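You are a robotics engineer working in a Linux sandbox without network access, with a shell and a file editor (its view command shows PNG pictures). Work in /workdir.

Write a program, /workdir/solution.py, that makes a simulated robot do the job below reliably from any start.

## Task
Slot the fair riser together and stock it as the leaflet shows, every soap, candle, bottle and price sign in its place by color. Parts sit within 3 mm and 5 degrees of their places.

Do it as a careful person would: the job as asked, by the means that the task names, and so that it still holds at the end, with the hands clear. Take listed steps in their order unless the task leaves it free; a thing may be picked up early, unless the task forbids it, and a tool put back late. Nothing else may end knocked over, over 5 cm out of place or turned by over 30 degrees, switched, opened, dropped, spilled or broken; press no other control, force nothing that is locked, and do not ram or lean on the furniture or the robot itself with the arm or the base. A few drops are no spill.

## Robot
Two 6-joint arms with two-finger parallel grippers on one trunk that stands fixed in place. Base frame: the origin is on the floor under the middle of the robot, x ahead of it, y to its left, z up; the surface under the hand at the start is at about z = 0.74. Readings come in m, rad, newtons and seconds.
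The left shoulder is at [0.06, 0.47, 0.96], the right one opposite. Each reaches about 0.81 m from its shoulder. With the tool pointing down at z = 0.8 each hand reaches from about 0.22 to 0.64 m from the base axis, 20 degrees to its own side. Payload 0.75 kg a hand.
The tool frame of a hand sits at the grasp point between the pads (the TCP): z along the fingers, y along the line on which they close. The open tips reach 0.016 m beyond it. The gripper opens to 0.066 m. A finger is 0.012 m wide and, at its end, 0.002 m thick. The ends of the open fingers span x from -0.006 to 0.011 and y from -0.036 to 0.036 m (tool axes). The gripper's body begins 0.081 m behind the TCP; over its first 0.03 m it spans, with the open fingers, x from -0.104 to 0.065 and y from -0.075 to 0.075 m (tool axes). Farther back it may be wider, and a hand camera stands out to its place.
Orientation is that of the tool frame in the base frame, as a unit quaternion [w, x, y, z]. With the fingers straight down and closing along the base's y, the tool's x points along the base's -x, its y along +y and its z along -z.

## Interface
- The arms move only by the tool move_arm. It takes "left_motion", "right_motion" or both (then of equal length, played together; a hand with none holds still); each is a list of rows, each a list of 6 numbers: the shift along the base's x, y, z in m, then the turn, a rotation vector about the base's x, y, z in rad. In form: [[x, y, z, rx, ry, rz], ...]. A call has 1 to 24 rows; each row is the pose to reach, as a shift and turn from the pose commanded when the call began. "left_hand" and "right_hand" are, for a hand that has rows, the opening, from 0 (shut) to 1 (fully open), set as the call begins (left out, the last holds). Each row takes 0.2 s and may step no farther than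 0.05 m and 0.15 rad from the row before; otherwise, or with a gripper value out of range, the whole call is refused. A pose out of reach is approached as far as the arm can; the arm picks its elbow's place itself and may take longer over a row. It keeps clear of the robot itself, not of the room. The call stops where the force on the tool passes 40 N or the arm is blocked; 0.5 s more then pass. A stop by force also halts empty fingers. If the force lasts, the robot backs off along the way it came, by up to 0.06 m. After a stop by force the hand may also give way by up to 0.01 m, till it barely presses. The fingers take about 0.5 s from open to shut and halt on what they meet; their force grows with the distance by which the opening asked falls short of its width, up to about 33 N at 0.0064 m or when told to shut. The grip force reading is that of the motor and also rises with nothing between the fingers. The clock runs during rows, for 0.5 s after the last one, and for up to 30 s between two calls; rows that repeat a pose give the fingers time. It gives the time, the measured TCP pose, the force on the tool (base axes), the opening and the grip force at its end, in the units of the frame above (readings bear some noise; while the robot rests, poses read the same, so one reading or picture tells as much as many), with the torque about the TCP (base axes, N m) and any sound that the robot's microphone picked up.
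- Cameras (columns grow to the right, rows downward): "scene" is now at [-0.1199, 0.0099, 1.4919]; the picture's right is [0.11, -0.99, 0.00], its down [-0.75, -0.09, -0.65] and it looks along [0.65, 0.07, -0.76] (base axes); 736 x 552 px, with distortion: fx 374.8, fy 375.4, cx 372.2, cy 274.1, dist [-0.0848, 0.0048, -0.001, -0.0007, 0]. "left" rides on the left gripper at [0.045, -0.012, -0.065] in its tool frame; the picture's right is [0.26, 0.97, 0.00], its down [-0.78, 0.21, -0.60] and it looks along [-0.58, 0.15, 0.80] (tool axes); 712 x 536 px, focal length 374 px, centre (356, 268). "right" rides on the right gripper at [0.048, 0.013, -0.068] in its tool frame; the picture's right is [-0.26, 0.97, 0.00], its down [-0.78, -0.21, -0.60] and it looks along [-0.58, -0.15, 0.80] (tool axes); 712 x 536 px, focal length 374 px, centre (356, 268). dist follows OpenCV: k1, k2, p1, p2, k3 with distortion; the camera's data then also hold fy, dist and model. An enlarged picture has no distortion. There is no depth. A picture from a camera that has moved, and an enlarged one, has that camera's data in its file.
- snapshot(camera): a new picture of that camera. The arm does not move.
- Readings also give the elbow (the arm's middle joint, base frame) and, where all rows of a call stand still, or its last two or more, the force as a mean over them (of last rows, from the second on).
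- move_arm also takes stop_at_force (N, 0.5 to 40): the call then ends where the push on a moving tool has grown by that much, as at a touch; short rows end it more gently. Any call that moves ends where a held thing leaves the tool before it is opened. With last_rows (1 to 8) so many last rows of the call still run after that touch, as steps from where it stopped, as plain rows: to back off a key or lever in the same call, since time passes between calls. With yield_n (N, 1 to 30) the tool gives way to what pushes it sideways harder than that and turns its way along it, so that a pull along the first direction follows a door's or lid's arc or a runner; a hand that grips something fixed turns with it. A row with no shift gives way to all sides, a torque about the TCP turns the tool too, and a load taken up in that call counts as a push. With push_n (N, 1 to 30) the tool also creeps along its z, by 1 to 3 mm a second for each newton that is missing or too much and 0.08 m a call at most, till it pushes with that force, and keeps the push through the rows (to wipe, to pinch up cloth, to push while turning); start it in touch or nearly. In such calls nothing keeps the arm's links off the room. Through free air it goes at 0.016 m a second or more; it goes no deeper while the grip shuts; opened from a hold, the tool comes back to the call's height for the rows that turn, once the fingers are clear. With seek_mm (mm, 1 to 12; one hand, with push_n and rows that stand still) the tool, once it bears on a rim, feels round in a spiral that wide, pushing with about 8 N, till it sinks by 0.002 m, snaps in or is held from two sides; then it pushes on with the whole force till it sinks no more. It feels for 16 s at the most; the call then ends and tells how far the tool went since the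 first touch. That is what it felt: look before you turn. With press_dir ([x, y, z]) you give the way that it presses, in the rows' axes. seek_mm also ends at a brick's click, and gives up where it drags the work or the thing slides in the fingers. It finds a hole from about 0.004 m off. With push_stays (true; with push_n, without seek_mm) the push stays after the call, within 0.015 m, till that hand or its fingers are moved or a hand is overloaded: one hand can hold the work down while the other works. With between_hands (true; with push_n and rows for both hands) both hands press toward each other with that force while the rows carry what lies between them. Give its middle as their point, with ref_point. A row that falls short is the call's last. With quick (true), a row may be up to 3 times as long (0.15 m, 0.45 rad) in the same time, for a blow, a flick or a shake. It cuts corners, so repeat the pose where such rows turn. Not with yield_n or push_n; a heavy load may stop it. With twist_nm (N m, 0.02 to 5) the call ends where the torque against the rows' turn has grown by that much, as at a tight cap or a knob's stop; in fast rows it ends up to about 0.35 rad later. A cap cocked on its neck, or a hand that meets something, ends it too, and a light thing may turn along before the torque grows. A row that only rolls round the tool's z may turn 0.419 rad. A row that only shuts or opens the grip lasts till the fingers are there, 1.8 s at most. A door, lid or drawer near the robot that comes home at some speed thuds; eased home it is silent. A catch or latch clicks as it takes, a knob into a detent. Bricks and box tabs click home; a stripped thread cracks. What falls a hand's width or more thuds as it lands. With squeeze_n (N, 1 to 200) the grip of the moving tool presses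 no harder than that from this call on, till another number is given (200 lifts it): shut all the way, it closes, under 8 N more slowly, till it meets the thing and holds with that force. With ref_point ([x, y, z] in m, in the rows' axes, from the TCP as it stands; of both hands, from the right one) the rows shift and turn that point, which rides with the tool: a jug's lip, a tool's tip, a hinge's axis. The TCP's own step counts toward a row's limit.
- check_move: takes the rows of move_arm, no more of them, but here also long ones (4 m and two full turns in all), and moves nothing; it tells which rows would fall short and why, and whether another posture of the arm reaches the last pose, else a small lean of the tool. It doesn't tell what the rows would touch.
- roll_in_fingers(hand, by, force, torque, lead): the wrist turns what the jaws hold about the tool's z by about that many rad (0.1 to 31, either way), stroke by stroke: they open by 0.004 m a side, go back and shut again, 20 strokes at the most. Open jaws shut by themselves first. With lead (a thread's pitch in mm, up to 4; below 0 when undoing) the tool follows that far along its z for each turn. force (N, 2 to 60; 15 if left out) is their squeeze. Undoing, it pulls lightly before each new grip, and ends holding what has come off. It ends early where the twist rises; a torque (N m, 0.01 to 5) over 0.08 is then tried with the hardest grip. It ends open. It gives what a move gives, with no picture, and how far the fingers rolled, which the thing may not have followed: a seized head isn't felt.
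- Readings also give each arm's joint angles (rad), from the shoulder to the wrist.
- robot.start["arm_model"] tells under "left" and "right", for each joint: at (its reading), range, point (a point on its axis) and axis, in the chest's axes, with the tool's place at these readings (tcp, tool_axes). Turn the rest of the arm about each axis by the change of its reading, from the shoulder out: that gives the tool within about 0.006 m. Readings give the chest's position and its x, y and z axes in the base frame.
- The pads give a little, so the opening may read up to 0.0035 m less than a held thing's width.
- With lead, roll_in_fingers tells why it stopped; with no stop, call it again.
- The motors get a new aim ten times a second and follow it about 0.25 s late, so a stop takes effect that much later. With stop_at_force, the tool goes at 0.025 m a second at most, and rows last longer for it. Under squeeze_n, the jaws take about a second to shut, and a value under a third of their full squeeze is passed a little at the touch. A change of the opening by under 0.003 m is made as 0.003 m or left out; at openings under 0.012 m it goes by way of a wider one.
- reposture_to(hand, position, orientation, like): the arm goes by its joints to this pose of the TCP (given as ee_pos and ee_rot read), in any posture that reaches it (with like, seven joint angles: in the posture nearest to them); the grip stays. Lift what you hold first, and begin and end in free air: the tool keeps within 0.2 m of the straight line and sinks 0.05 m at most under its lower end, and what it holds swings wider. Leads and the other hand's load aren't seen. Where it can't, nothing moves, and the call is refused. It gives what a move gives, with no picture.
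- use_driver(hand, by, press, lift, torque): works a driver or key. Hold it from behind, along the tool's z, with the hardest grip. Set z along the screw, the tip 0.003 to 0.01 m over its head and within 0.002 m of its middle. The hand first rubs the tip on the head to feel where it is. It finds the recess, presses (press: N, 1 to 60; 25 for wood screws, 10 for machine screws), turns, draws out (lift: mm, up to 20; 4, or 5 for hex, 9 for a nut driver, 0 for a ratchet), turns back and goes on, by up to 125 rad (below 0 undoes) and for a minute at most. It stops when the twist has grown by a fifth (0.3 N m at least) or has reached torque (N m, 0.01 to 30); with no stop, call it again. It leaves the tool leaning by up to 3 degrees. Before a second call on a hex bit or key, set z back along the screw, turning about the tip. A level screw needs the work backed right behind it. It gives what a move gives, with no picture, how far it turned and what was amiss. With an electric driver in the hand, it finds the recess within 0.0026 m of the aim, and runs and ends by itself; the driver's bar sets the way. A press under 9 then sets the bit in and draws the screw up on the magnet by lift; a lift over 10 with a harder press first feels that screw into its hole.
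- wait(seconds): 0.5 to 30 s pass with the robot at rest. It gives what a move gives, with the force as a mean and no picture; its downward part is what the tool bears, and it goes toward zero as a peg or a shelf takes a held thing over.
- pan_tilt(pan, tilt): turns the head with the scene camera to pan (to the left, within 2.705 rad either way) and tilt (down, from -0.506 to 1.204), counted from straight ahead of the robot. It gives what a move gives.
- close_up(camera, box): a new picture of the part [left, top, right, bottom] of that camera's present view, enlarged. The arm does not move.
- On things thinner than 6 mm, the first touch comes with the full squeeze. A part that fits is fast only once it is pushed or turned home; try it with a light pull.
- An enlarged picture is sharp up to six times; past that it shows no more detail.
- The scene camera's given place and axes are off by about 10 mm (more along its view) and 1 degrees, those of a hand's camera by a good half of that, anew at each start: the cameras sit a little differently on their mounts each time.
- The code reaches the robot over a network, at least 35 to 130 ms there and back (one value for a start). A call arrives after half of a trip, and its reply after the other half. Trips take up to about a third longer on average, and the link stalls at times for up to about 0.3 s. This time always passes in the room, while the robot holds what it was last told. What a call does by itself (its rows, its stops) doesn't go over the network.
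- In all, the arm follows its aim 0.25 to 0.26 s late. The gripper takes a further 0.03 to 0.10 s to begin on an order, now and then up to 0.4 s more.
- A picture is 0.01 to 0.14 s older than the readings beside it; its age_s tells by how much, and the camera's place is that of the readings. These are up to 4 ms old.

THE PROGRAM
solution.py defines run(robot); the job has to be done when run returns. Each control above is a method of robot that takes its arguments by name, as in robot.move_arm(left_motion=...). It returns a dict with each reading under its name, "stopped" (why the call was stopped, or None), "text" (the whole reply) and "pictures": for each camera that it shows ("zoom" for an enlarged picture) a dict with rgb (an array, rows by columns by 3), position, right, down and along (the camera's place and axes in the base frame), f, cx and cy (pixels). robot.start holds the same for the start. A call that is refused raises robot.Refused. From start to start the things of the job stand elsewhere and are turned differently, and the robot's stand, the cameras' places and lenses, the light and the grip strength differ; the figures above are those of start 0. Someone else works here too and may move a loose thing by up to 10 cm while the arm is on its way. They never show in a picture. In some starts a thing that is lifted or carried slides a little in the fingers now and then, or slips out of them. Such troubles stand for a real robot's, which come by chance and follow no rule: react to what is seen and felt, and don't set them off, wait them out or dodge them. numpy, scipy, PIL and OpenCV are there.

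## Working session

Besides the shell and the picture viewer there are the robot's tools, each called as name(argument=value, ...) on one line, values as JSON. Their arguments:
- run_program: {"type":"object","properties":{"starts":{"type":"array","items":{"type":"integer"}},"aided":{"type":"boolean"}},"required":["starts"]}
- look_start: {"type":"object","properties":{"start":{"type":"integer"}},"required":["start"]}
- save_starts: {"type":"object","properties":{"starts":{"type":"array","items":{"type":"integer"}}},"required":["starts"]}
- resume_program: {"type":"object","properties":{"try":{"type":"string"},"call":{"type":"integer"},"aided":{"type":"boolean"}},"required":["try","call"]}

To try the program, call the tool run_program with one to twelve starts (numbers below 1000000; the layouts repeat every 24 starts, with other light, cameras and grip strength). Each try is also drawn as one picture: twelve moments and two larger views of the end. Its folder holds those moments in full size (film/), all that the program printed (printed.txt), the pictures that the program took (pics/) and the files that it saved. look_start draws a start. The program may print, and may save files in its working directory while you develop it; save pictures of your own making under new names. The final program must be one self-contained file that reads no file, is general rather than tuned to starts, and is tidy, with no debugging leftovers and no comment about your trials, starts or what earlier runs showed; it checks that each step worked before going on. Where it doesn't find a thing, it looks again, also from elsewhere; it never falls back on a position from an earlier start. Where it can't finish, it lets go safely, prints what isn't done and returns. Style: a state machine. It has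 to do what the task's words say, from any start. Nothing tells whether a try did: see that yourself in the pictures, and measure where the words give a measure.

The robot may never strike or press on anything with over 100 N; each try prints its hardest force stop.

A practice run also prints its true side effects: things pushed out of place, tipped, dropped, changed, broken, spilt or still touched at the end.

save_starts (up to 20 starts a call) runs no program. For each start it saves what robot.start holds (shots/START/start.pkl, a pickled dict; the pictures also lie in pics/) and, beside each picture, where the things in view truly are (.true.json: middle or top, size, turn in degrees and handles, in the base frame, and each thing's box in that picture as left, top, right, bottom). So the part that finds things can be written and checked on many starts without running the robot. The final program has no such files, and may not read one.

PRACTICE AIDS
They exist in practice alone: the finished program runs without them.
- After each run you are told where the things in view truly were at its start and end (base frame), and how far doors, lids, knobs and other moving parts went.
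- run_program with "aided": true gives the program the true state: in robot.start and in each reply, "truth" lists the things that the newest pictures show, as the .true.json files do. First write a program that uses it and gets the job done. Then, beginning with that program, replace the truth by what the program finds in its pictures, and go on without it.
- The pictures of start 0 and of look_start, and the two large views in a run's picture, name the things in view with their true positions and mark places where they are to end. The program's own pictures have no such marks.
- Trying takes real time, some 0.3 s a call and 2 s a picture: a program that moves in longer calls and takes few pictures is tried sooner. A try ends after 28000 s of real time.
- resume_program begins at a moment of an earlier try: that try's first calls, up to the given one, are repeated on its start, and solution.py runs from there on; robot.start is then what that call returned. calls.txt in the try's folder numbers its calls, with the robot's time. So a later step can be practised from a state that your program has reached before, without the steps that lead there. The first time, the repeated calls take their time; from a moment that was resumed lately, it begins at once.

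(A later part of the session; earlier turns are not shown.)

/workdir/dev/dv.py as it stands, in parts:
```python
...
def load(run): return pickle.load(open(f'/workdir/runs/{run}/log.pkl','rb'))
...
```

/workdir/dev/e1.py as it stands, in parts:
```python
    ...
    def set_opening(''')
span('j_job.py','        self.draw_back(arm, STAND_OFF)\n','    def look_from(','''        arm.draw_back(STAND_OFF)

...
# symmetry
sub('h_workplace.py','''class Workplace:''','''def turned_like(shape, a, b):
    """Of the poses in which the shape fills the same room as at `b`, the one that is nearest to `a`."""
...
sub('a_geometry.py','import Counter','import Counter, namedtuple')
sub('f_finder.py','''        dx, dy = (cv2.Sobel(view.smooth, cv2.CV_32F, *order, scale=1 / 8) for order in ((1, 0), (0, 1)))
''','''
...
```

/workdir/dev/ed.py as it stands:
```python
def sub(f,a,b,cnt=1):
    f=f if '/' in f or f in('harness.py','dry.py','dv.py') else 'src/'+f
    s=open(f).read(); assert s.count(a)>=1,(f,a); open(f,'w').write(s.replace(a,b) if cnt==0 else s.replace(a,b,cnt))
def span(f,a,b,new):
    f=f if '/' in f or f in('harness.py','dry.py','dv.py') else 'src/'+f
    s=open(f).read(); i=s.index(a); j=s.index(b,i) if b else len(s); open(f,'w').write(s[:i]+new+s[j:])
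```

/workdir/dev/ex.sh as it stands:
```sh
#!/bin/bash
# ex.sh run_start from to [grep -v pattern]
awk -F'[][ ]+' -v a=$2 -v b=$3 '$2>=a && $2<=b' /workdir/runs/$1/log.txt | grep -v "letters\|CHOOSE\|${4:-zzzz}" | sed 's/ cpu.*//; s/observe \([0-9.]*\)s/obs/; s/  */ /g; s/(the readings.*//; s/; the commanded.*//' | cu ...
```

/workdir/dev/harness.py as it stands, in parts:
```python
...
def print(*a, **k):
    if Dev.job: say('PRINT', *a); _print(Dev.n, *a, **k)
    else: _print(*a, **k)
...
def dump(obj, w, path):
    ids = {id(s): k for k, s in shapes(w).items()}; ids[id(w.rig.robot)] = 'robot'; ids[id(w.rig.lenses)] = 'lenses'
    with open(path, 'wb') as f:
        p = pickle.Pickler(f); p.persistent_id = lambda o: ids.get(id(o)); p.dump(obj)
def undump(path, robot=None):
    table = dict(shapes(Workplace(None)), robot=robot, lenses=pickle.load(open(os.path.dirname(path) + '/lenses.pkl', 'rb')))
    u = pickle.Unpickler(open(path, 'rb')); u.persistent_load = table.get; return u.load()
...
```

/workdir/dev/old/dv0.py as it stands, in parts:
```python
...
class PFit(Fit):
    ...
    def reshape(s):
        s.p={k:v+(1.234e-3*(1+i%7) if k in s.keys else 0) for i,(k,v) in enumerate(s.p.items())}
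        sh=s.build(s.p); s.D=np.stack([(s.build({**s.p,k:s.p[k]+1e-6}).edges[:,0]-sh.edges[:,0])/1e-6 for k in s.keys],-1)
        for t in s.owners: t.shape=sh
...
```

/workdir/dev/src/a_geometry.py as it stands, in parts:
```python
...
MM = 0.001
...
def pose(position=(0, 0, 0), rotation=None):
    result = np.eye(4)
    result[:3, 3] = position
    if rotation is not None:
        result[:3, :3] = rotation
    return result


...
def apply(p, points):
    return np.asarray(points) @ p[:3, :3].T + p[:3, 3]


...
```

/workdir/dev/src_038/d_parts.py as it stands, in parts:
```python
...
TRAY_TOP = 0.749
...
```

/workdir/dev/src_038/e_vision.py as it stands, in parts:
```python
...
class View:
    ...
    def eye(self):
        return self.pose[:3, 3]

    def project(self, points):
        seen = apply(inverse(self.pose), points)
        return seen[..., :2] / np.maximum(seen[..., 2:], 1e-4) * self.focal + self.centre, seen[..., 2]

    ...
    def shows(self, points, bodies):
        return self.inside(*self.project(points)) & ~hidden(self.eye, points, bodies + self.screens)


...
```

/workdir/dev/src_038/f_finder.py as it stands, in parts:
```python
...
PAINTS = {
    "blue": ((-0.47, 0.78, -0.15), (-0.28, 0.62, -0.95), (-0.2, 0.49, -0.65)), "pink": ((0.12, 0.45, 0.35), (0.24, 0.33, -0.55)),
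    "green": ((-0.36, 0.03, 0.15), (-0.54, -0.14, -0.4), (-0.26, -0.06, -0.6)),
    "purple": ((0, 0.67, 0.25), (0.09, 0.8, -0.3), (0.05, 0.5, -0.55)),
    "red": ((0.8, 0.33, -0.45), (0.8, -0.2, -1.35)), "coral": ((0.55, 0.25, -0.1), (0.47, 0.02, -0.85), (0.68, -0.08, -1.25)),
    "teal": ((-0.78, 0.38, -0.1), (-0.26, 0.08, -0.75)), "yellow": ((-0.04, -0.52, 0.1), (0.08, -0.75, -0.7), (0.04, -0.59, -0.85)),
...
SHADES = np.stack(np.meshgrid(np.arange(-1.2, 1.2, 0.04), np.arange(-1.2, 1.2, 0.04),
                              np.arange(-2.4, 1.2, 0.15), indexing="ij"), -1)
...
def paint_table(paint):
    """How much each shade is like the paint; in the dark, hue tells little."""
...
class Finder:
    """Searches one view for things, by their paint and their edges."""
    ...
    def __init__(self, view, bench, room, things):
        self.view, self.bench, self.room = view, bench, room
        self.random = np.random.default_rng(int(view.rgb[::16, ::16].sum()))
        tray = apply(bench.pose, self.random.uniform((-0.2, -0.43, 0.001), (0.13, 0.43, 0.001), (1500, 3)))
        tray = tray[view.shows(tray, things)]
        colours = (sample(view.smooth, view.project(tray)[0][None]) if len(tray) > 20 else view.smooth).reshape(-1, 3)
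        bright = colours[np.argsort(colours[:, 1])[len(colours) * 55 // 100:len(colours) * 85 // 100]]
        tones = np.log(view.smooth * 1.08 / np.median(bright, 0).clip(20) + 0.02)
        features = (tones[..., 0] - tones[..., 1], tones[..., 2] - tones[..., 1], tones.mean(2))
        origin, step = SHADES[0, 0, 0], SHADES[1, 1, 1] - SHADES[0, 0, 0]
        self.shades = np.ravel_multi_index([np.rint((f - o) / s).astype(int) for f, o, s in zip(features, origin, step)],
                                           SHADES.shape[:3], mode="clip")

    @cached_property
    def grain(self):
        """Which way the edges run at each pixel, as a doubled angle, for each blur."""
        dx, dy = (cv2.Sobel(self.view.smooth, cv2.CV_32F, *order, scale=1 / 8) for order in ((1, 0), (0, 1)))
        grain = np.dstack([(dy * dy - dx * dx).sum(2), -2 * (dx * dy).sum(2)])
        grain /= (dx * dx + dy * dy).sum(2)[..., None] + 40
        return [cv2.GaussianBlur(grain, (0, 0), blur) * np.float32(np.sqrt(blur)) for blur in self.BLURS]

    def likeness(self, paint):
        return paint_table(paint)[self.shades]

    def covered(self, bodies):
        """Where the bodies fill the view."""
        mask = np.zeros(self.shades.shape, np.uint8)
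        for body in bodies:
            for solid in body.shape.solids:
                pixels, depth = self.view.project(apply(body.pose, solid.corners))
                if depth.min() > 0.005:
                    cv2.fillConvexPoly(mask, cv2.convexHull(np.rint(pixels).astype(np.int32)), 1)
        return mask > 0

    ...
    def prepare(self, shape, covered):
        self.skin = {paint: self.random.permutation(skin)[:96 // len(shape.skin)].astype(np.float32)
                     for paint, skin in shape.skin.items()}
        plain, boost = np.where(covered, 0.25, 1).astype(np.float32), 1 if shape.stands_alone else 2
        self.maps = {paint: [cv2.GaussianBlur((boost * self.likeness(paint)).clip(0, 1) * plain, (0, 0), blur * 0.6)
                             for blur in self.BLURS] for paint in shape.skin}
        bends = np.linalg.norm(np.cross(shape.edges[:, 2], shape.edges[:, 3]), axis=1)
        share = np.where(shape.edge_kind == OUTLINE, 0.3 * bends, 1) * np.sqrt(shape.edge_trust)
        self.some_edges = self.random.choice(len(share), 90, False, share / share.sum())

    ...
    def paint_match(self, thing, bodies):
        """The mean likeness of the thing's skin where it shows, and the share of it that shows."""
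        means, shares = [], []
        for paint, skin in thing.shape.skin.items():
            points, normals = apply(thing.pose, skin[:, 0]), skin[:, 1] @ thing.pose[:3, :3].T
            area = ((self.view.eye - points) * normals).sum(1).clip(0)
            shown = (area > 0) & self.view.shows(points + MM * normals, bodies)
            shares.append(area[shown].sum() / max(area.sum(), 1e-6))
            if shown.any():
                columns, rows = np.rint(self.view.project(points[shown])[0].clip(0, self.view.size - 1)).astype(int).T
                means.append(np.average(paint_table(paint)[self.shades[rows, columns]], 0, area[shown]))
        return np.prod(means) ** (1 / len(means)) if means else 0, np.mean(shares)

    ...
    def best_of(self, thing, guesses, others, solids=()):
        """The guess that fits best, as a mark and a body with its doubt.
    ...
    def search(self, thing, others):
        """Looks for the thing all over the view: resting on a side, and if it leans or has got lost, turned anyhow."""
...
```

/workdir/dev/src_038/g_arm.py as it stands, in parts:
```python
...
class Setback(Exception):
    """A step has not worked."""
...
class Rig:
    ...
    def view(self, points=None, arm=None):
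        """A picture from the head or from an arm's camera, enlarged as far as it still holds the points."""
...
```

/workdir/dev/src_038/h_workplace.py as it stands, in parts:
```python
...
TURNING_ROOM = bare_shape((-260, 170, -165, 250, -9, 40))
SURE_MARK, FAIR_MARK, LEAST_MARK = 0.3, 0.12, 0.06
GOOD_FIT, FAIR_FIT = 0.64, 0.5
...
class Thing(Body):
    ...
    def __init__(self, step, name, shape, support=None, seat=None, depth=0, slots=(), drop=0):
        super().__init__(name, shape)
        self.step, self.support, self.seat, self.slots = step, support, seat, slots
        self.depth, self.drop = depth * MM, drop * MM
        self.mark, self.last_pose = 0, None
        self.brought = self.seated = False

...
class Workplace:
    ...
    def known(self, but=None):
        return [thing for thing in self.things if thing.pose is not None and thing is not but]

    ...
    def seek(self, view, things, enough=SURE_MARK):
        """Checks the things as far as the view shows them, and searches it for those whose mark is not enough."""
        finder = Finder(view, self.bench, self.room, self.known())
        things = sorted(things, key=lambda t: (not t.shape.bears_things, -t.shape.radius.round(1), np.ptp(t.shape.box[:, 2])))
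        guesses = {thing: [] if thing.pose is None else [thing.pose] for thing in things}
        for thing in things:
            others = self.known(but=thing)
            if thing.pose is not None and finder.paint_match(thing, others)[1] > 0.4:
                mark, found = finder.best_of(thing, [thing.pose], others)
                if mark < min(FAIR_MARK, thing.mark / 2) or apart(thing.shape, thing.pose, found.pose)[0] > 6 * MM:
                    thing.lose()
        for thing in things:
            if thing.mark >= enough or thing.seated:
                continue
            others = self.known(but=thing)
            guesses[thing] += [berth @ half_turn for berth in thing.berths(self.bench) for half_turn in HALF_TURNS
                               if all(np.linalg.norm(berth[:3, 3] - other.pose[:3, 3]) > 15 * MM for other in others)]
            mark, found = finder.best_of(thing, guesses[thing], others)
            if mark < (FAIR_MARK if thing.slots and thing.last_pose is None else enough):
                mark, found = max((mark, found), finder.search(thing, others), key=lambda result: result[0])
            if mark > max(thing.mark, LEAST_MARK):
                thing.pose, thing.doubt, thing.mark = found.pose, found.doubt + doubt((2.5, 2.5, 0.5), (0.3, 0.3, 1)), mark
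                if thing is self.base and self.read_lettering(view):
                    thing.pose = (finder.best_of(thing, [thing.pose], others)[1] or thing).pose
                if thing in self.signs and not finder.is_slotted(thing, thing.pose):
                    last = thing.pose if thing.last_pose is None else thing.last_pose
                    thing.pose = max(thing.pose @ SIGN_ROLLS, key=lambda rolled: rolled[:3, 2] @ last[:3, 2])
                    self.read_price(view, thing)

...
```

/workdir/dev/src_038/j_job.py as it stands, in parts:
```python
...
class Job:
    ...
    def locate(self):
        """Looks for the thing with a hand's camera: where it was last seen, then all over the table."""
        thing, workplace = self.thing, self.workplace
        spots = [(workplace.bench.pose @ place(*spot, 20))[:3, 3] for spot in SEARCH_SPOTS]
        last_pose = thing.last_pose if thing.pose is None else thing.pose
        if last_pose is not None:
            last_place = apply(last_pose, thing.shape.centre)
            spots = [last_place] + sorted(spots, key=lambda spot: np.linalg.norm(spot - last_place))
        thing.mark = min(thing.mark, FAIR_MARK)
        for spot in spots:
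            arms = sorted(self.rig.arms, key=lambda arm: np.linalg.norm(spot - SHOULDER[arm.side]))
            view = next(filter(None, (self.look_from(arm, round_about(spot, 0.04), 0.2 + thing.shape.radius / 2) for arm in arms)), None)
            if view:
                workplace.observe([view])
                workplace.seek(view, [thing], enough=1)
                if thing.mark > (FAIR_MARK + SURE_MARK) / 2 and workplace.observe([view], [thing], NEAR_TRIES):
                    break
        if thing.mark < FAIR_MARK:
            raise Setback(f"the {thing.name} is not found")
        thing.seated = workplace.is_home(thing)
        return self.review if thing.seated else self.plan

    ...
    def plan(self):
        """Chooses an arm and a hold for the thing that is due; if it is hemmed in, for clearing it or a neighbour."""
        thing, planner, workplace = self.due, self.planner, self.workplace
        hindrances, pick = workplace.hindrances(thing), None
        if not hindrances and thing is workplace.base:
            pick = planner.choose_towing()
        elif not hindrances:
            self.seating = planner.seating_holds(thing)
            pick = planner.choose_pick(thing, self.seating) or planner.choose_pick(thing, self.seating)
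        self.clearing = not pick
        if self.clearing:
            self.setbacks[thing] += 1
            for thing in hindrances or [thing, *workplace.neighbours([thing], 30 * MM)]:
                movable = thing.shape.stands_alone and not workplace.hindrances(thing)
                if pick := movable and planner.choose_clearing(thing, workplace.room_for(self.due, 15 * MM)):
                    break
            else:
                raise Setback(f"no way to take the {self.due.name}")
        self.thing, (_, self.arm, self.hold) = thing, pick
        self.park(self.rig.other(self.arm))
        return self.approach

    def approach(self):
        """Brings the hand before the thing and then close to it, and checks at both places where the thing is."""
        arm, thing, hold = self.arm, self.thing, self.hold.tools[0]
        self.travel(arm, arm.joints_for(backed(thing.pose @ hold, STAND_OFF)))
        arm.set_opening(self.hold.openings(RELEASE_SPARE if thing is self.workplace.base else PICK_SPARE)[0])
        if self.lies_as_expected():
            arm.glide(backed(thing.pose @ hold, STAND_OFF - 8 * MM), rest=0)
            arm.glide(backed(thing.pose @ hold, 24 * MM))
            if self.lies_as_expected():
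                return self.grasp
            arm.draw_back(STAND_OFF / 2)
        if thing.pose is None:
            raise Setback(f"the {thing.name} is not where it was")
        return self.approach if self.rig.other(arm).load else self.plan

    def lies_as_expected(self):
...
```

View /workdir/v/a.png

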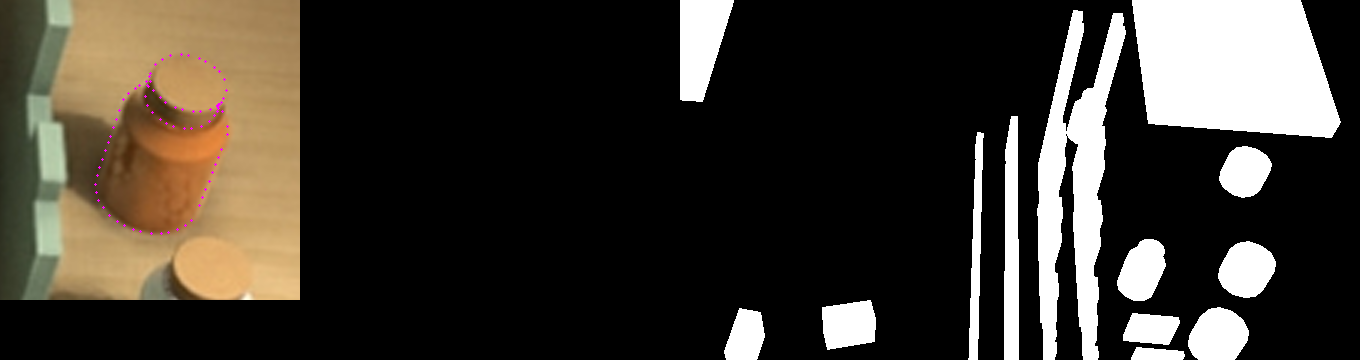

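```bash
cd /workdir/dev; cat > t49.py <<'E'
# collect shades of the orange bottle and of the base/table from saved seek pictures
from dv import *
import random
def seekcase(f):
    w,views,things,k=undump(f); v=views[0]; v.rgb=cv2.imdecode(v.rgb,1); return w,v,things,k
def shades(f,v,t,paint,bodies):
    skin=t.shape.skin[paint]; p,n=apply(t.pose,skin[:,0]),skin[:,1]@t.pose[:3,:3].T
    area=((v.eye-p)*n).sum(1).clip(0); s=(area>0)&v.shows(p+MM*n,bodies)
    c,r=np.rint(v.project(p[s])[0].clip(0,v.size-1)).astype(int).T
    return f.shades[r,c],area[s],area[s].sum()/max(area.sum(),1e-9)
out=[]
for d in sorted(glob.glob('/workdir/runs/03[678]_start*')):
    ks=sorted(glob.glob(d+'/k*.pkl'))
    if len(ks)<30: continue
    for kf in ks[1:8]+ks[-1:]:
        try: w,v,things,k=seekcase(kf)
        except Exception as e: continue
        t=[t for t in w.things if t.name=='orange bottle'][0]
        if t.pose is None or t.pose[2,2]<0.9 or w.base.pose is None: continue
        f=Finder(v,w.bench,w.room,w.known())
        m,b=f.best_of(t,[t.pose],w.known(but=t))
        if b is None or m<0.15: continue
        a=shades(f,v,b,'orange',w.known(but=t)); c=shades(f,v,w.base,'cherry',w.known(but=w.base))
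        if a[2]<0.6: continue
        out.append((kf[14:],v.arm is not None,t.seated,m,a,c,np.bincount(f.shades[v.usable].ravel(),minlength=SHADES[...,0].size).astype(np.int32),(v.focal*t.shape.radius/np.linalg.norm(b.centre-v.eye))**2))
pickle.dump(out,open('/tmp/orange.pkl','wb')); print(len(out))
E
time python t49.py
```

```text
70
real	0m33.489s
user	0m32.974s
sys	0m0.464s
```

```bash
cd /workdir/dev; cat > t50.py <<'E'
from dv import *
from scipy.ndimage import gaussian_filter
out=pickle.load(open('/tmp/orange.pkl','rb')); S=SHADES.reshape(-1,3)
def table(tones):
    PAINTS['x']=tones; paint_table.cache_clear(); return paint_table('x')
o=paint_table('orange'); ch=paint_table('cherry'); o2=table(PAINTS['orange'][:2])
opts={'now':lambda h,a:o,'two':lambda h,a:o2,'rival':lambda h,a:o*(1-0.6*ch),'ratio':lambda h,a:o*o/(o+0.5*ch+1e-3)}
for k in (0.5,1.5):
    opts['rare%.1f'%k]=lambda h,a,k=k:o/(1+h/(k*a))
for name,fn in opts.items():
    R=[]
    for kf,hand,seated,m,a,c,h,area in out:
        T=fn(h,area); R.append((hand,seated,np.average(T[a[0]],0,a[1]),np.average(T[c[0]],0,c[1]) if len(c[0])>20 else np.nan, np.percentile(T[c[0]],85) if len(c[0])>20 else np.nan))
    R=np.array(R,float)
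    for lab,sel in (('head',(R[:,0]==0)&(R[:,1]==0)),('hand',(R[:,0]==1)&(R[:,1]==0)),('seat',R[:,1]==1)):
        print('%-8s %s n%d bottle'%(name,lab,sel.sum()),np.percentile(R[sel,2],(0,10,50,90)).round(2),'base',np.nanpercentile(R[sel,3],(10,50,90,100)).round(2),'base85',np.nanpercentile(R[sel,4],(50,90,100)).round(2))
for hand in (0,1):
  A=np.vstack([S[a[0]] for kf,h,seated,m,a,c,*_ in out if h==hand]); C=np.vstack([S[c[0]] for kf,h,seated,m,a,c,*_ in out if h==hand and not seated])
  for lo in np.arange(-1.2,0.4,0.3):
    for nm,X in (('bottle',A),('base',C)):
        s=(X[:,2]>=lo-.01)&(X[:,2]<lo+0.29)
        if s.sum()>20: print(hand,'%.1f'%lo,nm,'%.2f'%s.mean(),np.percentile(X[s,0],(10,50,90)).round(2),np.percentile(X[s,1],(10,50,90)).round(2))
E
python t50.py
```

```text
now      head n17 bottle [0.55 0.64 0.67 0.74] base [0.27 0.33 0.37 0.53] base85 [0.51 0.58 0.73]
now      hand n34 bottle [0.36 0.42 0.64 0.75] base [0.24 0.4  0.51 0.57] base85 [0.62 0.76 0.8 ]
now      seat n19 bottle [0.44 0.54 0.65 0.7 ] base [0.02 0.05 0.07 0.08] base85 [0.18 0.21 0.3 ]
two      head n17 bottle [0.24 0.31 0.38 0.4 ] base [0.12 0.14 0.18 0.19] base85 [0.2  0.27 0.27]
two      hand n34 bottle [0.16 0.24 0.38 0.55] base [0.15 0.2  0.25 0.28] base85 [0.28 0.36 0.41]
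two      seat n19 bottle [0.23 0.27 0.4  0.48] base [0.   0.01 0.01 0.02] base85 [0.02 0.03 0.04]
rival    head n17 bottle [0.46 0.53 0.57 0.64] base [0.13 0.16 0.18 0.26] base85 [0.24 0.31 0.42]
rival    hand n34 bottle [0.25 0.29 0.48 0.58] base [0.11 0.19 0.26 0.28] base85 [0.31 0.42 0.42]
rival    seat n19 bottle [0.4  0.48 0.56 0.61] base [0.02 0.05 0.06 0.07] base85 [0.17 0.2  0.23]
ratio    head n17 bottle [0.47 0.54 0.58 0.65] base [0.12 0.16 0.19 0.3 ] base85 [0.27 0.38 0.49]
ratio    hand n34 bottle [0.26 0.3  0.52 0.62] base [0.1  0.2  0.3  0.34] base85 [0.36 0.53 0.54]
ratio    seat n19 bottle [0.39 0.47 0.57 0.62] base [0.02 0.05 0.06 0.07] base85 [0.15 0.19 0.19]
rare0.5  head n17 bottle [0.52 0.58 0.61 0.67] base [0.07 0.09 0.12 0.14] base85 [0.17 0.21 0.23]
rare0.5  hand n34 bottle [0.33 0.38 0.56 0.68] base [0.09 0.14 0.22 0.29] base85 [0.25 0.39 0.47]
rare0.5  seat n19 bottle [0.43 0.52 0.62 0.68] base [0.02 0.05 0.06 0.07] base85 [0.15 0.18 0.23]
rare1.5  head n17 bottle [0.54 0.61 0.65 0.71] base [0.13 0.15 0.19 0.25] base85 [0.28 0.39 0.44]
rare1.5  hand n34 bottle [0.35 0.39 0.6  0.73] base [0.15 0.24 0.35 0.39] base85 [0.4  0.54 0.61]
rare1.5  seat n19 bottle [0.44 0.53 0.64 0.69] base [0.02 0.05 0.06 0.07] base85 [0.16 0.2  0.27]
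0 -1.2 bottle 0.03 [0.2  0.32 0.4 ] [-0.54 -0.36 -0.28]
0 -1.2 base 0.03 [0.24 0.28 0.32] [-0.48 -0.36 -0.28]
0 -0.9 bottle 0.27 [0.12 0.28 0.36] [-0.4  -0.28 -0.12]
0 -0.9 base 0.03 [0.14 0.28 0.32] [-0.4  -0.32 -0.16]
0 -0.6 bottle 0.39 [0.12 0.32 0.36] [-0.36 -0.28 -0.08]
0 -0.6 base 0.17 [0.2  0.24 0.24] [-0.2  -0.16 -0.08]
0 -0.3 bottle 0.28 [0.12 0.28 0.32] [-0.36 -0.24 -0.04]
0 -0.3 base 0.71 [0.16 0.2  0.24] [-0.2  -0.16 -0.08]
0 0.0 bottle 0.02 [0.04 0.12 0.27] [-0.2  -0.08  0.  ]
0 0.0 base 0.06 [0.16 0.16 0.16] [-0.2  -0.16 -0.12]
1 -1.2 bottle 0.01 [0.08 0.24 0.36] [-0.59 -0.28 -0.08]
1 -0.9 bottle 0.06 [0.08 0.2  0.32] [-0.36 -0.24 -0.12]
1 -0.9 base 0.03 [-0.11  0.2   0.28] [-0.39 -0.24  0.28]
1 -0.6 bottle 0.28 [0.12 0.24 0.32] [-0.36 -0.24 -0.12]
1 -0.6 base 0.10 [0.2  0.24 0.24] [-0.24 -0.2  -0.12]
1 -0.3 bottle 0.51 [0.08 0.2  0.32] [-0.36 -0.2  -0.08]
1 -0.3 base 0.58 [0.16 0.2  0.24] [-0.24 -0.2  -0.12]
1 0.0 bottle 0.14 [0.04 0.08 0.16] [-0.16 -0.08 -0.04]
1 0.0 base 0.27 [0.16 0.16 0.2 ] [-0.24 -0.2  -0.12]
```

```bash
cd /workdir/dev; cat ed.py; cp -r src src_038b; python - <<'E'
from ed import *
sub('f_finder','''                                           SHADES.shape[:3], mode="clip")
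''','''                                           SHADES.shape[:3], mode="clip")
        self.census = np.bincount(self.shades[view.usable], minlength=SHADES[..., 0].size).astype(np.float32)
''')
sub('f_finder','''    def likeness(self, paint):
        return paint_table(paint)[self.shades]
''','''    def likeness(self, shape, paint, pixels=slice(None)):
        """How much the pixels are like the paint; a shade that fills much more of the view than the shape could counts less."""
        shades, area = self.shades[pixels], float(self.view.focal * shape.radius / (self.view.eye[2] - TRAY_TOP)) ** 2
        return paint_table(paint)[shades] / (1 + self.census[shades] / (0.4 * area))
''')
sub('f_finder','self.likeness(paint)).clip','self.likeness(shape, paint)).clip')
sub('f_finder','paint_table(paint)[self.shades[rows, columns]]','self.likeness(thing.shape, paint, (rows, columns))')
E
cat > t51.py <<'E'
# likeness of every known thing with and without the discount
from dv import *
from collections import defaultdict
def seekcase(f):
    w,views,things,k=undump(f); v=views[0]; v.rgb=cv2.imdecode(v.rgb,1); return w,v,things,k
R=defaultdict(list)
for d in sorted(glob.glob('/workdir/runs/03[678]_start*')):
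    ks=sorted(glob.glob(d+'/k*.pkl'))
    for kf in ks[1:7]+ks[-1:]+ks[len(ks)//2:][:1]:
        try: w,v,things,k=seekcase(kf)
        except Exception as e: continue
        f=Finder(v,w.bench,w.room,w.known()); census=f.census
        for t in w.known():
            if t.mark<0.25: continue
            f.census=census; a,share=f.paint_match(t,w.known(but=t)); f.census=0*census; b,_=f.paint_match(t,w.known(but=t))
            if share>0.5 and b>0.15: R[t.name,v.arm is not None].append((a/b,a))
for k in sorted(R): r=np.array(R[k]); print('%-14s %s n%3d ratio'%(k[0],'hand' if k[1] else 'head',len(r)),np.percentile(r[:,0],(0,10,50)).round(2),'value',np.percentile(r[:,1],(0,10,50)).round(2))
E
time python t51.py
```

```text
def sub(f,a,b,cnt=1):
    f=f if '/' in f or f in('harness.py','dry.py','dv.py') else 'src/'+f
    s=open(f).read(); assert s.count(a)>=1,(f,a); open(f,'w').write(s.replace(a,b) if cnt==0 else s.replace(a,b,cnt))
def span(f,a,b,new):
    f=f if '/' in f or f in('harness.py','dry.py','dv.py') else 'src/'+f
    s=open(f).read(); i=s.index(a); j=s.index(b,i) if b else len(s); open(f,'w').write(s[:i]+new+s[j:])Traceback (most recent call last):
  File "<stdin>", line 2, in <module>
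  File "/workdir/dev/ed.py", line 3, in sub
    s=open(f).read(); assert s.count(a)>=1,(f,a); open(f,'w').write(s.replace(a,b) if cnt==0 else s.replace(a,b,cnt))
      ~~~~^^^
FileNotFoundError: [Errno 2] No such file or directory: 'src/f_finder'
Traceback (most recent call last):
  File "/workdir/dev/t51.py", line 12, in <module>
    f=Finder(v,w.bench,w.room,w.known()); census=f.census
                                                 ^^^^^^^^
AttributeError: 'Finder' object has no attribute 'census'

real	0m0.642s
user	0m0.586s
sys	0m0.052s
```

```bash
cd /workdir/dev; python - <<'E'
from ed import *
F='f_finder.py'
sub(F,'''                                           SHADES.shape[:3], mode="clip")
''','''                                           SHADES.shape[:3], mode="clip")
        self.census = np.bincount(self.shades[view.usable], minlength=SHADES[..., 0].size).astype(np.float32)
''')
sub(F,'''    def likeness(self, paint):
        return paint_table(paint)[self.shades]
''','''    def likeness(self, shape, paint, pixels=slice(None)):
        """How much the pixels are like the paint; a shade that fills much more of the view than the shape could counts less."""
        shades, area = self.shades[pixels], float(self.view.focal * shape.radius / (self.view.eye[2] - TRAY_TOP)) ** 2
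        return paint_table(paint)[shades] / (1 + self.census[shades] / (0.4 * area))
''')
sub(F,'self.likeness(paint)).clip','self.likeness(shape, paint)).clip')
sub(F,'paint_table(paint)[self.shades[rows, columns]]','self.likeness(thing.shape, paint, (rows, columns))')
E
time python t51.py
```

```text
base           head n  2 ratio [0.94 0.94 0.94] value [0.78 0.78 0.8 ]
base           hand n 64 ratio [0.88 0.93 0.95] value [0.28 0.4  0.7 ]
blue bottle    head n 57 ratio [0.91 0.93 0.95] value [0.41 0.51 0.68]
blue bottle    hand n 85 ratio [0.83 0.92 0.95] value [0.2  0.28 0.46]
blue sign      head n 63 ratio [0.88 0.9  0.94] value [0.38 0.42 0.49]
blue sign      hand n 17 ratio [0.85 0.89 0.95] value [0.13 0.16 0.24]
bottle shelf   head n 26 ratio [0.72 0.88 0.99] value [0.62 0.82 0.89]
bottle shelf   hand n 30 ratio [0.9  0.97 0.99] value [0.31 0.66 0.86]
candle shelf   head n 28 ratio [0.99 1.   1.  ] value [0.61 0.63 0.8 ]
candle shelf   hand n 45 ratio [0.99 0.99 1.  ] value [0.65 0.73 0.85]
green soap     head n 63 ratio [0.58 0.7  0.8 ] value [0.46 0.54 0.68]
green soap     hand n 34 ratio [0.27 0.36 0.46] value [0.23 0.28 0.38]
header         head n 35 ratio [0.86 0.88 0.92] value [0.35 0.54 0.63]
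header         hand n 52 ratio [0.88 0.93 0.98] value [0.17 0.2  0.3 ]
left side      head n  3 ratio [0.95 0.96 0.99] value [0.77 0.77 0.8 ]
left side      hand n 81 ratio [0.87 0.94 0.98] value [0.34 0.46 0.75]
orange bottle  head n 60 ratio [0.47 0.93 0.96] value [0.39 0.58 0.67]
orange bottle  hand n 75 ratio [0.38 0.8  0.9 ] value [0.2  0.31 0.51]
pink sign      head n 63 ratio [0.83 0.86 0.88] value [0.46 0.54 0.58]
pink sign      hand n  8 ratio [0.84 0.86 0.93] value [0.14 0.23 0.41]
pink soap      head n 63 ratio [0.51 0.6  0.73] value [0.41 0.49 0.59]
pink soap      hand n 28 ratio [0.51 0.56 0.71] value [0.28 0.34 0.46]
purple soap    head n 63 ratio [0.5  0.64 0.75] value [0.48 0.53 0.63]
purple soap    hand n 35 ratio [0.37 0.43 0.65] value [0.21 0.31 0.4 ]
rail           head n 63 ratio [0.98 0.99 0.99] value [0.59 0.67 0.75]
rail           hand n 57 ratio [0.99 0.99 1.  ] value [0.19 0.29 0.48]
red candle     head n 63 ratio [0.61 0.65 0.75] value [0.2  0.32 0.42]
red candle     hand n 77 ratio [0.3  0.6  0.75] value [0.08 0.26 0.35]
right side     head n  3 ratio [0.98 0.98 0.99] value [0.72 0.73 0.75]
right side     hand n 88 ratio [0.87 0.93 0.97] value [0.22 0.41 0.69]
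soap shelf     head n 27 ratio [0.99 1.   1.  ] value [0.86 0.89 0.93]
soap shelf     hand n 46 ratio [0.99 0.99 0.99] value [0.74 0.9  0.95]
teal candle    head n 63 ratio [0.61 0.68 0.75] value [0.38 0.45 0.52]
teal candle    hand n 32 ratio [0.31 0.48 0.63] value [0.12 0.22 0.41]
white bottle   head n 63 ratio [0.18 0.25 0.37] value [0.16 0.23 0.31]
white bottle   hand n 66 ratio [0.27 0.57 0.77] value [0.14 0.26 0.43]
yellow candle  head n 63 ratio [0.42 0.5  0.63] value [0.24 0.32 0.43]
yellow candle  hand n 70 ratio [0.37 0.43 0.58] value [0.08 0.24 0.33]
yellow sign    head n 61 ratio [0.87 0.9  0.92] value [0.47 0.51 0.58]
yellow sign    hand n  4 ratio [0.99 0.99 0.99] value [0.24 0.24 0.29]
real	1m17.846s
user	1m16.776s
sys	0m0.903s
```

```bash
cd /workdir/dev; python - <<'E'
from ed import *
F='f_finder.py'
sub(F,'''        self.census = np.bincount(self.shades[view.usable], minlength=SHADES[..., 0].size).astype(np.float32)
''','')
span(F,'    def likeness(self, shape','    def covered','''    @cached_property
    def census(self):
        return np.bincount(self.shades[self.view.usable], minlength=SHADES[..., 0].size).astype(np.float32)

    def likeness(self, shape, paint, pixels=slice(None)):
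        """How much the pixels are like the paint. Wood comes close to orange, but fills more of the view than the shape could."""
        shades, area = self.shades[pixels], float(self.view.focal * shape.radius / (self.view.eye[2] - TRAY_TOP)) ** 2
        return paint_table(paint)[shades] / (1 + self.census[shades] / (0.3 * area) if paint == "orange" else 1)

''')
E
cat > t52.py <<'E'
# search for a thing afresh in saved seek pictures
from dv import *
def seekcase(f):
    w,views,things,k=undump(f); v=views[0]; v.rgb=cv2.imdecode(v.rgb,1); return w,v,things,k
for a in sys.argv[2:]:
    run,n=a.split(':'); w,v,things,k=seekcase('/workdir/runs/%s/k%04d.pkl'%(run,int(n))); t=[t for t in w.things if t.name==sys.argv[1]][0]
    if w.base.pose is None: w.seek(v,things,**k)
    f=Finder(v,w.bench,w.room,w.known()); others=w.known(but=t)
    old=f.best_of(t,[t.pose],others)[0] if t.pose is not None else -1
    t.last_pose=None; r=[f.search(t,others) for i in range(2)]
    print(a,'hand' if v.arm else 'head','at old %.2f'%old,[('%.2f'%m,b and (b.centre*1e3).round().tolist(),b and round(b.pose[2,2],1)) for m,b in r])
E
python t52.py "orange bottle" $(for n in 7 8 10 12 13 22 43 64 86 106 109 116 119 126 135 142; do echo 038_start118:$n; done)
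```

```text
038_start118:7 head at old 0.37 [('0.37', [479.0, -200.0, 782.0], np.float64(1.0)), ('0.33', [478.0, -199.0, 783.0], np.float64(1.0))]
038_start118:8 hand at old 0.02 [('0.09', [687.0, 262.0, 779.0], np.float64(0.0)), ('0.07', [673.0, 267.0, 780.0], np.float64(-0.0))]
038_start118:10 hand at old 0.01 [('0.11', [595.0, 249.0, 777.0], np.float64(-0.2)), ('0.10', [649.0, 130.0, 780.0], np.float64(-0.0))]
038_start118:12 hand at old 0.00 [('0.22', [639.0, 265.0, 778.0], np.float64(-0.1)), ('0.17', [658.0, 258.0, 782.0], np.float64(-0.2))]
038_start118:13 hand at old 0.00 [('0.38', [479.0, -200.0, 782.0], np.float64(1.0)), ('0.31', [479.0, -200.0, 782.0], np.float64(1.0))]
038_start118:22 head at old 0.01 [('0.35', [479.0, -200.0, 782.0], np.float64(1.0)), ('0.36', [479.0, -199.0, 782.0], np.float64(1.0))]
038_start118:43 head at old 0.09 [('0.33', [479.0, -200.0, 782.0], np.float64(1.0)), ('0.36', [479.0, -200.0, 782.0], np.float64(1.0))]
038_start118:64 head at old 0.12 [('0.36', [479.0, -200.0, 782.0], np.float64(1.0)), ('0.33', [479.0, -200.0, 782.0], np.float64(1.0))]
038_start118:86 head at old 0.15 [('0.43', [431.0, -171.0, 767.0], np.float64(-0.0)), ('0.22', [452.0, -178.0, 767.0], np.float64(0.0))]
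038_start118:106 head at old 0.15 [('0.44', [431.0, -170.0, 767.0], np.float64(-0.0)), ('0.19', [458.0, -184.0, 782.0], np.float64(1.0))]
038_start118:109 hand at old 0.08 [('0.11', [679.0, 91.0, 782.0], np.float64(-0.0)), ('0.12', [680.0, 91.0, 782.0], np.float64(0.0))]
038_start118:116 head at old -1.00 [('0.42', [431.0, -170.0, 767.0], np.float64(-0.0)), ('0.43', [431.0, -171.0, 767.0], np.float64(-0.0))]
038_start118:119 hand at old 0.04 [('0.10', [688.0, 70.0, 780.0], np.float64(-0.0)), ('0.11', [688.0, 78.0, 780.0], np.float64(0.0))]
038_start118:126 head at old -1.00 [('0.21', [449.0, -181.0, 782.0], np.float64(1.0)), ('0.24', [460.0, -189.0, 767.0], np.float64(0.0))]
038_start118:135 hand at old 0.00 [('0.01', [661.0, 137.0, 780.0], np.float64(-0.0)), ('0.01', [690.0, 100.0, 779.0], np.float64(-0.0))]
038_start118:142 head at old -1.00 [('0.42', [431.0, -171.0, 767.0], np.float64(-0.0)), ('0.22', [458.0, -184.0, 782.0], np.float64(1.0))]
```

```bash
cd /workdir/dev; python - <<'E'
from ed import *
H='h_workplace.py'; J='j_job.py'
sub(H,"self.mark, self.last_pose = 0, None","self.mark, self.least_mark, self.last_pose = 0, LEAST_MARK, None")
sub(H,"if mark > max(thing.mark, LEAST_MARK):","if mark > max(thing.mark, thing.least_mark):")
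sub(J,"""        if thing.pose is None:
            raise Setback(f"the {thing.name} is not where it was")
""","""        if thing.pose is None:
            thing.least_mark = min(thing.least_mark + LEAST_MARK, CLOSE_MARK)
            raise Setback(f"the {thing.name} is not where it was")
""")
sub(J,"if thing.mark > (FAIR_MARK + SURE_MARK) / 2 and","if thing.mark > CLOSE_MARK and")
sub(H,"SURE_MARK, FAIR_MARK, LEAST_MARK = 0.3, 0.12, 0.06","SURE_MARK, CLOSE_MARK, FAIR_MARK, LEAST_MARK = 0.3, 0.21, 0.12, 0.06")
sub(J,"""            self.setbacks[thing] += 1
            for thing in hindrances""","""            self.setbacks[thing] += 0.5 if hindrances else 1
            for thing in hindrances""")
E
echo "Thing.least_mark=LEAST_MARK" >> dv.py; grep -n "mark" harness.py | cut -c1-160; cat t13.py; cat t47.py; D=1 N=2 python t13.py 038_start104:547 038_start104:556 038_start114:652 038_start114:681 2>&1 | cut -c1-220
```

```text
80:    things = list(things); old = {t: (t.pose, t.mark) for t in things}
83:    txt = ' '.join('%s %.2f%s%s' % (''.join(w[:2] for w in t.name.split()), t.mark, ' LY' * int(t.pose is not None and abs(t.pose[2, 2]) < .85), ' GONE' if t
# replay observe with details of each try: python t13.py run:n ...
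from dv import *
import dv
REC=[]
q0=Fit.quality
def quality(self,keys):
    q=q0(self,keys); w=CUR[0]; rest=[t for t in self.things if t not in keys]
    pm=[]
    if keys:
        for v in self.views:
            if v not in FD: FD[v]=Finder(v,w.bench,w.room,w.known())
            pm.append('%.2f/%.1f'%FD[v].paint_match(keys[0],w.known(but=keys[0])))
    REC.append('  q%.2f key %s rest %s paint %s %s'%(q,' '.join('%.2f/%.0f'%self.score(keys,v) for v in self.views),' '.join('%.2f/%.0f'%self.score(rest,v) for v in self.views),' '.join(pm),mm(difference(CUR[1],keys[0].pose)) if keys else ''))
    if DET: REC.append('      '+' '.join('%s:%s %.2f/%.0f'%('S' if not v.arm else 'h',t.name[:6],*self.score([t],v)) for v,t,n in self.groups))
    return q
Fit.quality=quality; CUR=[0,0]; FD={}; DET=int(os.environ.get('D',0))
for a in sys.argv[1:]:
    run,n=a.split(':'); w,views,loose,aa,k=fitcase(run,int(n)); CUR[:]=[w,loose[0].pose if loose else None]; REC.clear()
    r=w.observe(views,loose,*aa,**k); print(a,loose and loose[0].name,'%.2f'%r); print('\n'.join(REC[:int(os.environ.get('N',99))]))
# crops of the key thing after observe, with each edge sample coloured by its match
from dv import *
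ims=[]
for a in sys.argv[1:]:
    run,n=a.split(':'); w,views,loose,aa,k=fitcase(run,int(n)); t=loose[0]
    r=w.observe(views,loose,*aa,**k)
    f=Fit(views,[t],w.known()+[w.bench],[Unknown([t],t.centre,doubt(0.5,0.5))])
    f.descend(4,(1,.8,.8)); i0=0
    for v,_,cnt in f.groups:
        idx=f.seen[v,t,5]; P=v.project(apply(t.pose,t.shape.edges[idx,0]))[0]; m=f.match[i0:i0+cnt]; i0+=cnt
        u,z=v.project(t.centre[None]); u=u[0].astype(int); r_=int(1.25*t.shape.radius*v.focal/z[0]); K=400/(2*r_)
        im=np.pad(v.rgb,((900,900),(900,900),(0,0)))[u[1]+900-r_:u[1]+900+r_,u[0]+900-r_:u[0]+900+r_]; im=cv2.resize(im,(400,400),interpolation=cv2.INTER_CUBIC)
        for p,mm_,tr in zip((P-(u-r_)+0.5)*K,m,t.shape.edge_trust[idx]): cv2.circle(im,(int(p[0]),int(p[1])),2 if tr>0.6 else 1,(0,255,0) if mm_>0.5 else (255,255,0) if mm_>0.25 else (255,0,0),-1)
        cv2.putText(im,'%s %.2f'%(a[9:],f.score([t],v)[0]),(5,25),0,0.7,(255,0,255),2); ims.append(im)
mont(ims,4,scale=0.9)
038_start104:547 pink soap 0.00
  q0.49 key 0.49/56 rest 0.84/501 paint 0.78/0.4 (0.4 0.7 0.4 |0.7 -0.4 0.1)
      S:base 0.84/29 S:left s 0.87/74 S:soap s 0.85/279 S:candle 0.77/68 S:rail 0.89/52 S:pink s 0.49/56
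038_start104:556 pink soap 0.00
  q0.25 key 0.25/87 rest 0.84/505 paint 0.58/0.4 (0.2 0.5 0.1 |0.2 -0.1 0.1)
      S:base 0.82/24 S:left s 0.88/72 S:soap s 0.85/286 S:candle 0.78/73 S:rail 0.89/50 S:pink s 0.25/87
038_start114:652 pink soap 0.00
  q0.37 key 0.37/78 rest 0.81/401 paint 0.45/0.5 (1.0 -2.8 -0.9 |-0.3 0.1 -0.5)
      S:base 0.86/48 S:left s 0.84/12 S:soap s 0.84/230 S:candle 0.78/62 S:bottle 0.66/18 S:rail 0.68/32 S:pink s 0.37/78
Traceback (most recent call last):
  File "/workdir/dev/t13.py", line 18, in <module>
    run,n=a.split(':'); w,views,loose,aa,k=fitcase(run,int(n)); CUR[:]=[w,loose[0].pose if loose else None]; REC.clear()
                                           ~~~~~~~^^^^^^^^^^^^
  File "/workdir/dev/dv.py", line 12, in fitcase
    w,views,loose,a,k=undump('/workdir/runs/%s/f%04d.pkl'%(run,n))
                      ~~~~~~^^^^^^^^^^^^^^^^^^^^^^^^^^^^^^^^^^^^^^
  File "/workdir/dev/harness.py", line 28, in undump
    u = pickle.Unpickler(open(path, 'rb')); u.persistent_load = table.get; return u.load()
                         ~~~~^^^^^^^^^^^^
FileNotFoundError: [Errno 2] No such file or directory: '/workdir/runs/038_start114/f0681.pkl'
```

```bash
cd /workdir/dev; W=170 bash ex.sh 038_start114 645 700 "move\|nudge" | head -70
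```

```text
[ 648 1240] observe FAILED [0.42 0.42 0.49 0.45 0.42 0.46 0.41 0.49 0.43 0.41 0.42 0.44]
[ 648 1240] obs q0.51 n2 S:0.77/462 key 0.51/78 pink soap(-4.8 1.0 -2.4 |0.7 2.3 0.3) left(-1.0 0.6 -0.8 |0.1 0.1 0.0)
[ 648 1240] to seat (-17.8 1.8 26.8 |0.7 2.5 0.0) misfit 17.83
[ 648 1240] ALIGN pink soap left 
[ 649 1249] settle 0.50
[ 650 1253] settle 2.35
[ 652 1253] observe FAILED [0.43 0.43 0.39 0.48 0.31 0.36 0.4 0.42 0.43 0.43 0.4 0.3 ]
[ 652 1253] observe FAILED [0.38 0.38]
[ 652 1253] PRINT align: the pink soap is not seen in the hand
[ 652 1253] RECOVER pink soap left 
[ 653 1261] INSPECT pink soap left 
[ 655 1261] obs q0.60 n34 S:0.66/482 key 0.58/17 l:0.64/485 key 0.60/184 pink soap(25.9 -1.5 5.7 |-0.8 -46.0 0.1) left(0.8 -0.6 1.3 |-0.3 -0.1 -0.2) base(0.3 -0.3 -0.0 |0
[ 655 1261] to seat (27.0 -1.8 33.4 |-0.5 -46.1 -0.1) misfit 27.16
[ 655 1261] ROUTE pink soap left 
[ 655 1261] BRING pink soap left 
[ 659 1281] observe FAILED [0.45 0.45 0.46 0.46 0.16 0.26 0.45 0.45 0.46 0.45 0.46 0.43]
[ 659 1281] obs q0.51 n2 S:0.79/458 key 0.51/25 pink soap(3.7 -4.3 0.2 |-0.8 -2.4 -0.3) soap shelf(0.4 1.5 0.0 |0.0 -0.0 -0.3) left(0.6 -3.6 1.0 |-0.3 -0.2 -0.2) base(-0.
[ 659 1281] to seat (-9.9 -5.3 24.9 |-0.5 -2.2 -0.3) misfit 10.00
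[ 659 1281] ALIGN pink soap left 
[ 660 1291] settle 1.25
[ 661 1294] settle 2.24
[ 663 1294] observe FAILED [0.39 0.39 0.37 0.36 0.43 0.44 0.38 0.38 0.39 0.39 0.39 0.39]
[ 663 1294] obs q0.56 n2 S:0.78/475 key 0.56/43 pink soap(-4.5 -1.3 -3.4 |-0.1 1.6 -0.2) left(-2.2 -1.1 -1.8 |0.1 0.2 -0.2)
[ 663 1294] to seat (-2.9 -2.1 6.7 |-0.1 1.0 -0.3) misfit 3.05
[ 664 1303] settle 0.63
[ 665 1307] settle 0.58
[ 666 1310] settle 1.13
[ 667 1314] settle 0.73
[ 668 1317] settle 1.71
[ 669 1321] settle 0.56
[ 671 1321] observe FAILED [0.39 0.39 0.35 0.38 0.37 0.36 0.39 0.39 0.38 0.38 0.39 0.26]
[ 671 1321] obs q0.52 n2 S:0.79/463 key 0.52/24 pink soap(2.3 -2.4 1.2 |-0.5 -0.2 0.0) left(1.2 -2.0 1.3 |-0.2 -0.2 -0.1)
[ 671 1321] to seat (2.6 -3.0 9.6 |-0.5 -0.2 -0.2) misfit 2.96
[ 672 1329] settle 0.53
[ 673 1333] settle 0.96
[ 674 1336] settle 0.56
[ 674 1336] INSERT pink soap left 
[ 677 1338] observe FAILED [0.37 0.36 0.36 0.37 0.37 0.37 0.35 0.37 0.35 0.36 0.36 0.26]
[ 677 1338] observe FAILED [0.45 0.45]
[ 677 1338] PRINT insert: the pink soap is not seen in the hand
[ 677 1338] RECOVER pink soap left 
[ 678 1346] INSPECT pink soap left 
[ 680 1346] observe FAILED [0.33 0.38 0.33 0.38 0.33 0.33 0.47 0.47 0.47 0.47 0.47 0.2 0.33 0.33 0.38 0.2 0.33 0.34 0.29 0.25 0.39 0.34 0.32 0.34 0.39 0.33 0.31 0.27 0.38
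[ 681 1364] PRINT inspect: the pink soap is not seen in the hand
[ 681 1364] RECOVER pink soap left 
[ 681 1364] INSPECT pink soap left 
[ 683 1364] observe FAILED [0.26 0.28 0.27 0.24 0.4 0.27 0.28 0.27 0.25 0.32 0.27 0.33 0.37 0.26 0.31 0.3 0.25 0.27 0.31 0.31 0.36 0.37 0.2 0.35 0.38 0.37 0.23 0.27 0.38 
[ 684 1376] PRINT inspect: the pink soap is not seen in the hand
[ 684 1376] RECOVER pink soap left 
[ 684 1376] INSPECT pink soap left 
[ 684 1376] PUT_AWAY pink soap left 
[ 684 1376] SET_DOWN pink soap left 
[ 689 1387] REVIEW pink soap left 
[ 693 1391] obs q0.75 n1 S:0.84/888 base(0.0 -2.2 -0.0 |0.0 0.0 -0.1)
[ 693 1391] PLAN green soap left 
[ 693 1391] pick ('left', 'cost 1.2', 'at [ 0. 0. 30.] z [ 0. 0. -1.] y [ 1. -0. 0.]') 0.1s
[ 693 1391] APPROACH green soap left at [ 0. 0. 30.] z [ 0. 0. -1.] y [ 1. -0. 0.]
[ 696 1397] obs q0.71 n1 l:0.71/516 key 0.76/95 green soap(-0.6 -0.3 -0.6 |0.1 0.6 0.2) left(-0.5 5.9 -0.8 |0.6 0.4 0.4)
[ 699 1401] obs q0.73 n1 l:0.75/481 key 0.80/123 green soap(0.0 0.2 -0.2 |0.3 0.3 0.0) left(0.0 0.1 0.1 |-0.1 -0.1 -0.0)
[ 699 1401] GRASP green soap left 
```

```bash
cd /workdir/dev; python t47.py 038_start114:648 038_start114:652 038_start114:677 038_start104:547 038_start104:556 2>&1 | tail -3; W=170 bash ex.sh 038_start104 538 575 "move\|nudge\|settle" | head -40
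```

```text
[ 541 902] obs q0.61 n12 S:0.81/594 key 0.59/87 l:0.81/496 key 0.66/102 pink soap(-0.1 0.2 0.1 |-0.1 0.1 -0.1)
[ 541 902] to seat (0.0 0.5 8.3 |-0.1 0.5 -0.0) misfit 0.53
[ 544 910] obs q0.59 n12 S:0.80/591 key 0.56/86 l:0.81/508 key 0.66/101 pink soap(0.0 -0.2 -0.1 |-0.0 -0.0 -0.1)
[ 544 910] to seat (0.3 0.2 7.7 |0.1 -0.1 -0.1) misfit 0.32
[ 544 910] INSERT pink soap left 
[ 547 916] observe FAILED [0.49 0.5 0.5 0.49 0.47 0.48 0.56 0.49 0.56 0.49 0.57 0.47]
[ 547 916] observe FAILED [0.49 0.49]
[ 547 916] PRINT insert: the pink soap is not seen in the hand
[ 547 916] RECOVER pink soap left 
[ 548 923] INSPECT pink soap left 
[ 550 923] obs q0.60 n34 S:0.82/590 key 0.57/69 l:0.81/549 key 0.66/102 pink soap(-0.3 0.2 0.1 |0.3 -0.1 -0.0)
[ 550 923] to seat (0.3 0.5 20.4 |0.5 -0.5 -0.1) misfit 0.47
[ 550 923] ROUTE pink soap left 
[ 550 923] BRING pink soap left 
[ 552 923] obs q0.58 n12 S:0.80/616 key 0.55/85 l:0.79/539 key 0.62/103 pink soap(1.5 -1.7 3.6 |-0.6 -0.3 -0.1) left(1.3 -1.3 3.7 |-0.4 -0.3 -0.0)
[ 552 923] to seat (1.7 -1.6 24.1 |-0.2 -0.7 -0.2) misfit 1.72
[ 552 923] ALIGN pink soap left 
[ 556 947] observe FAILED [0.31 0.31 0.22 0.39 0.39 0.3 0.45 0.44 0.44 0.44 0.43 0.18]
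[ 556 947] observe FAILED [0.26 0.26]
[ 556 947] PRINT align: the pink soap is not seen in the hand
[ 556 947] RECOVER pink soap left 
[ 557 952] INSPECT pink soap left 
[ 559 952] observe FAILED [0.33 0.32 0.42 0.42 0.26 0.42 0.62 0.62 0.62 0.62 0.62 0.27 0.42 0.42 0.42 0.42 0.42 0.42 0.23 0.27 0.36 0.24 0.24 0.27 0.27 0.25 0.32 0.27 0.2
[ 560 965] PRINT inspect: the pink soap is not seen in the hand
[ 560 965] RECOVER pink soap left 
[ 560 965] INSPECT pink soap left 
[ 562 965] obs q0.67 n8 S:0.83/867 key 0.70/91 l:0.78/387 key 0.66/113 pink soap(-1.4 1.0 -3.1 |-1.0 1.5 -0.5) left(-0.4 1.6 -3.4 |0.2 0.2 -0.0)
[ 562 965] ROUTE pink soap left 
[ 562 965] BRING pink soap left 
[ 565 969] obs q0.56 n12 S:0.78/577 key 0.53/86 l:0.79/547 key 0.58/102 pink soap(0.5 0.5 -0.2 |0.9 -1.6 0.1) left(-0.2 -0.0 -0.6 |0.1 0.0 -0.0)
[ 565 969] to seat (-11.7 0.6 28.9 |0.9 -1.6 0.2) misfit 11.84
[ 565 969] ALIGN pink soap left 
[ 569 981] obs q0.57 n12 S:0.81/582 key 0.54/86 l:0.80/486 key 0.64/101 pink soap(0.2 0.0 0.2 |0.2 -0.1 0.1)
[ 569 981] to seat (-0.4 -1.1 8.0 |0.1 0.0 0.2) misfit 1.07
[ 572 989] obs q0.58 n12 S:0.81/591 key 0.55/87 l:0.81/496 key 0.66/104 pink soap(-0.1 0.1 -0.0 |0.0 0.0 0.1)
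[ 572 989] to seat (-0.3 0.1 8.0 |-0.1 0.1 0.3) misfit 0.43
[ 572 989] INSERT pink soap left 
[ 575 995] obs q0.54 n12 S:0.80/560 key 0.48/58 l:0.84/445 key 0.81/71 pink soap(0.6 0.1 0.3 |0.4 -1.0 0.3)
[ 575 995] to seat (0.2 -0.1 0.4 |0.3 -0.8 0.6) misfit 0.46
[ 575 995] RELEASE pink soap left 
```

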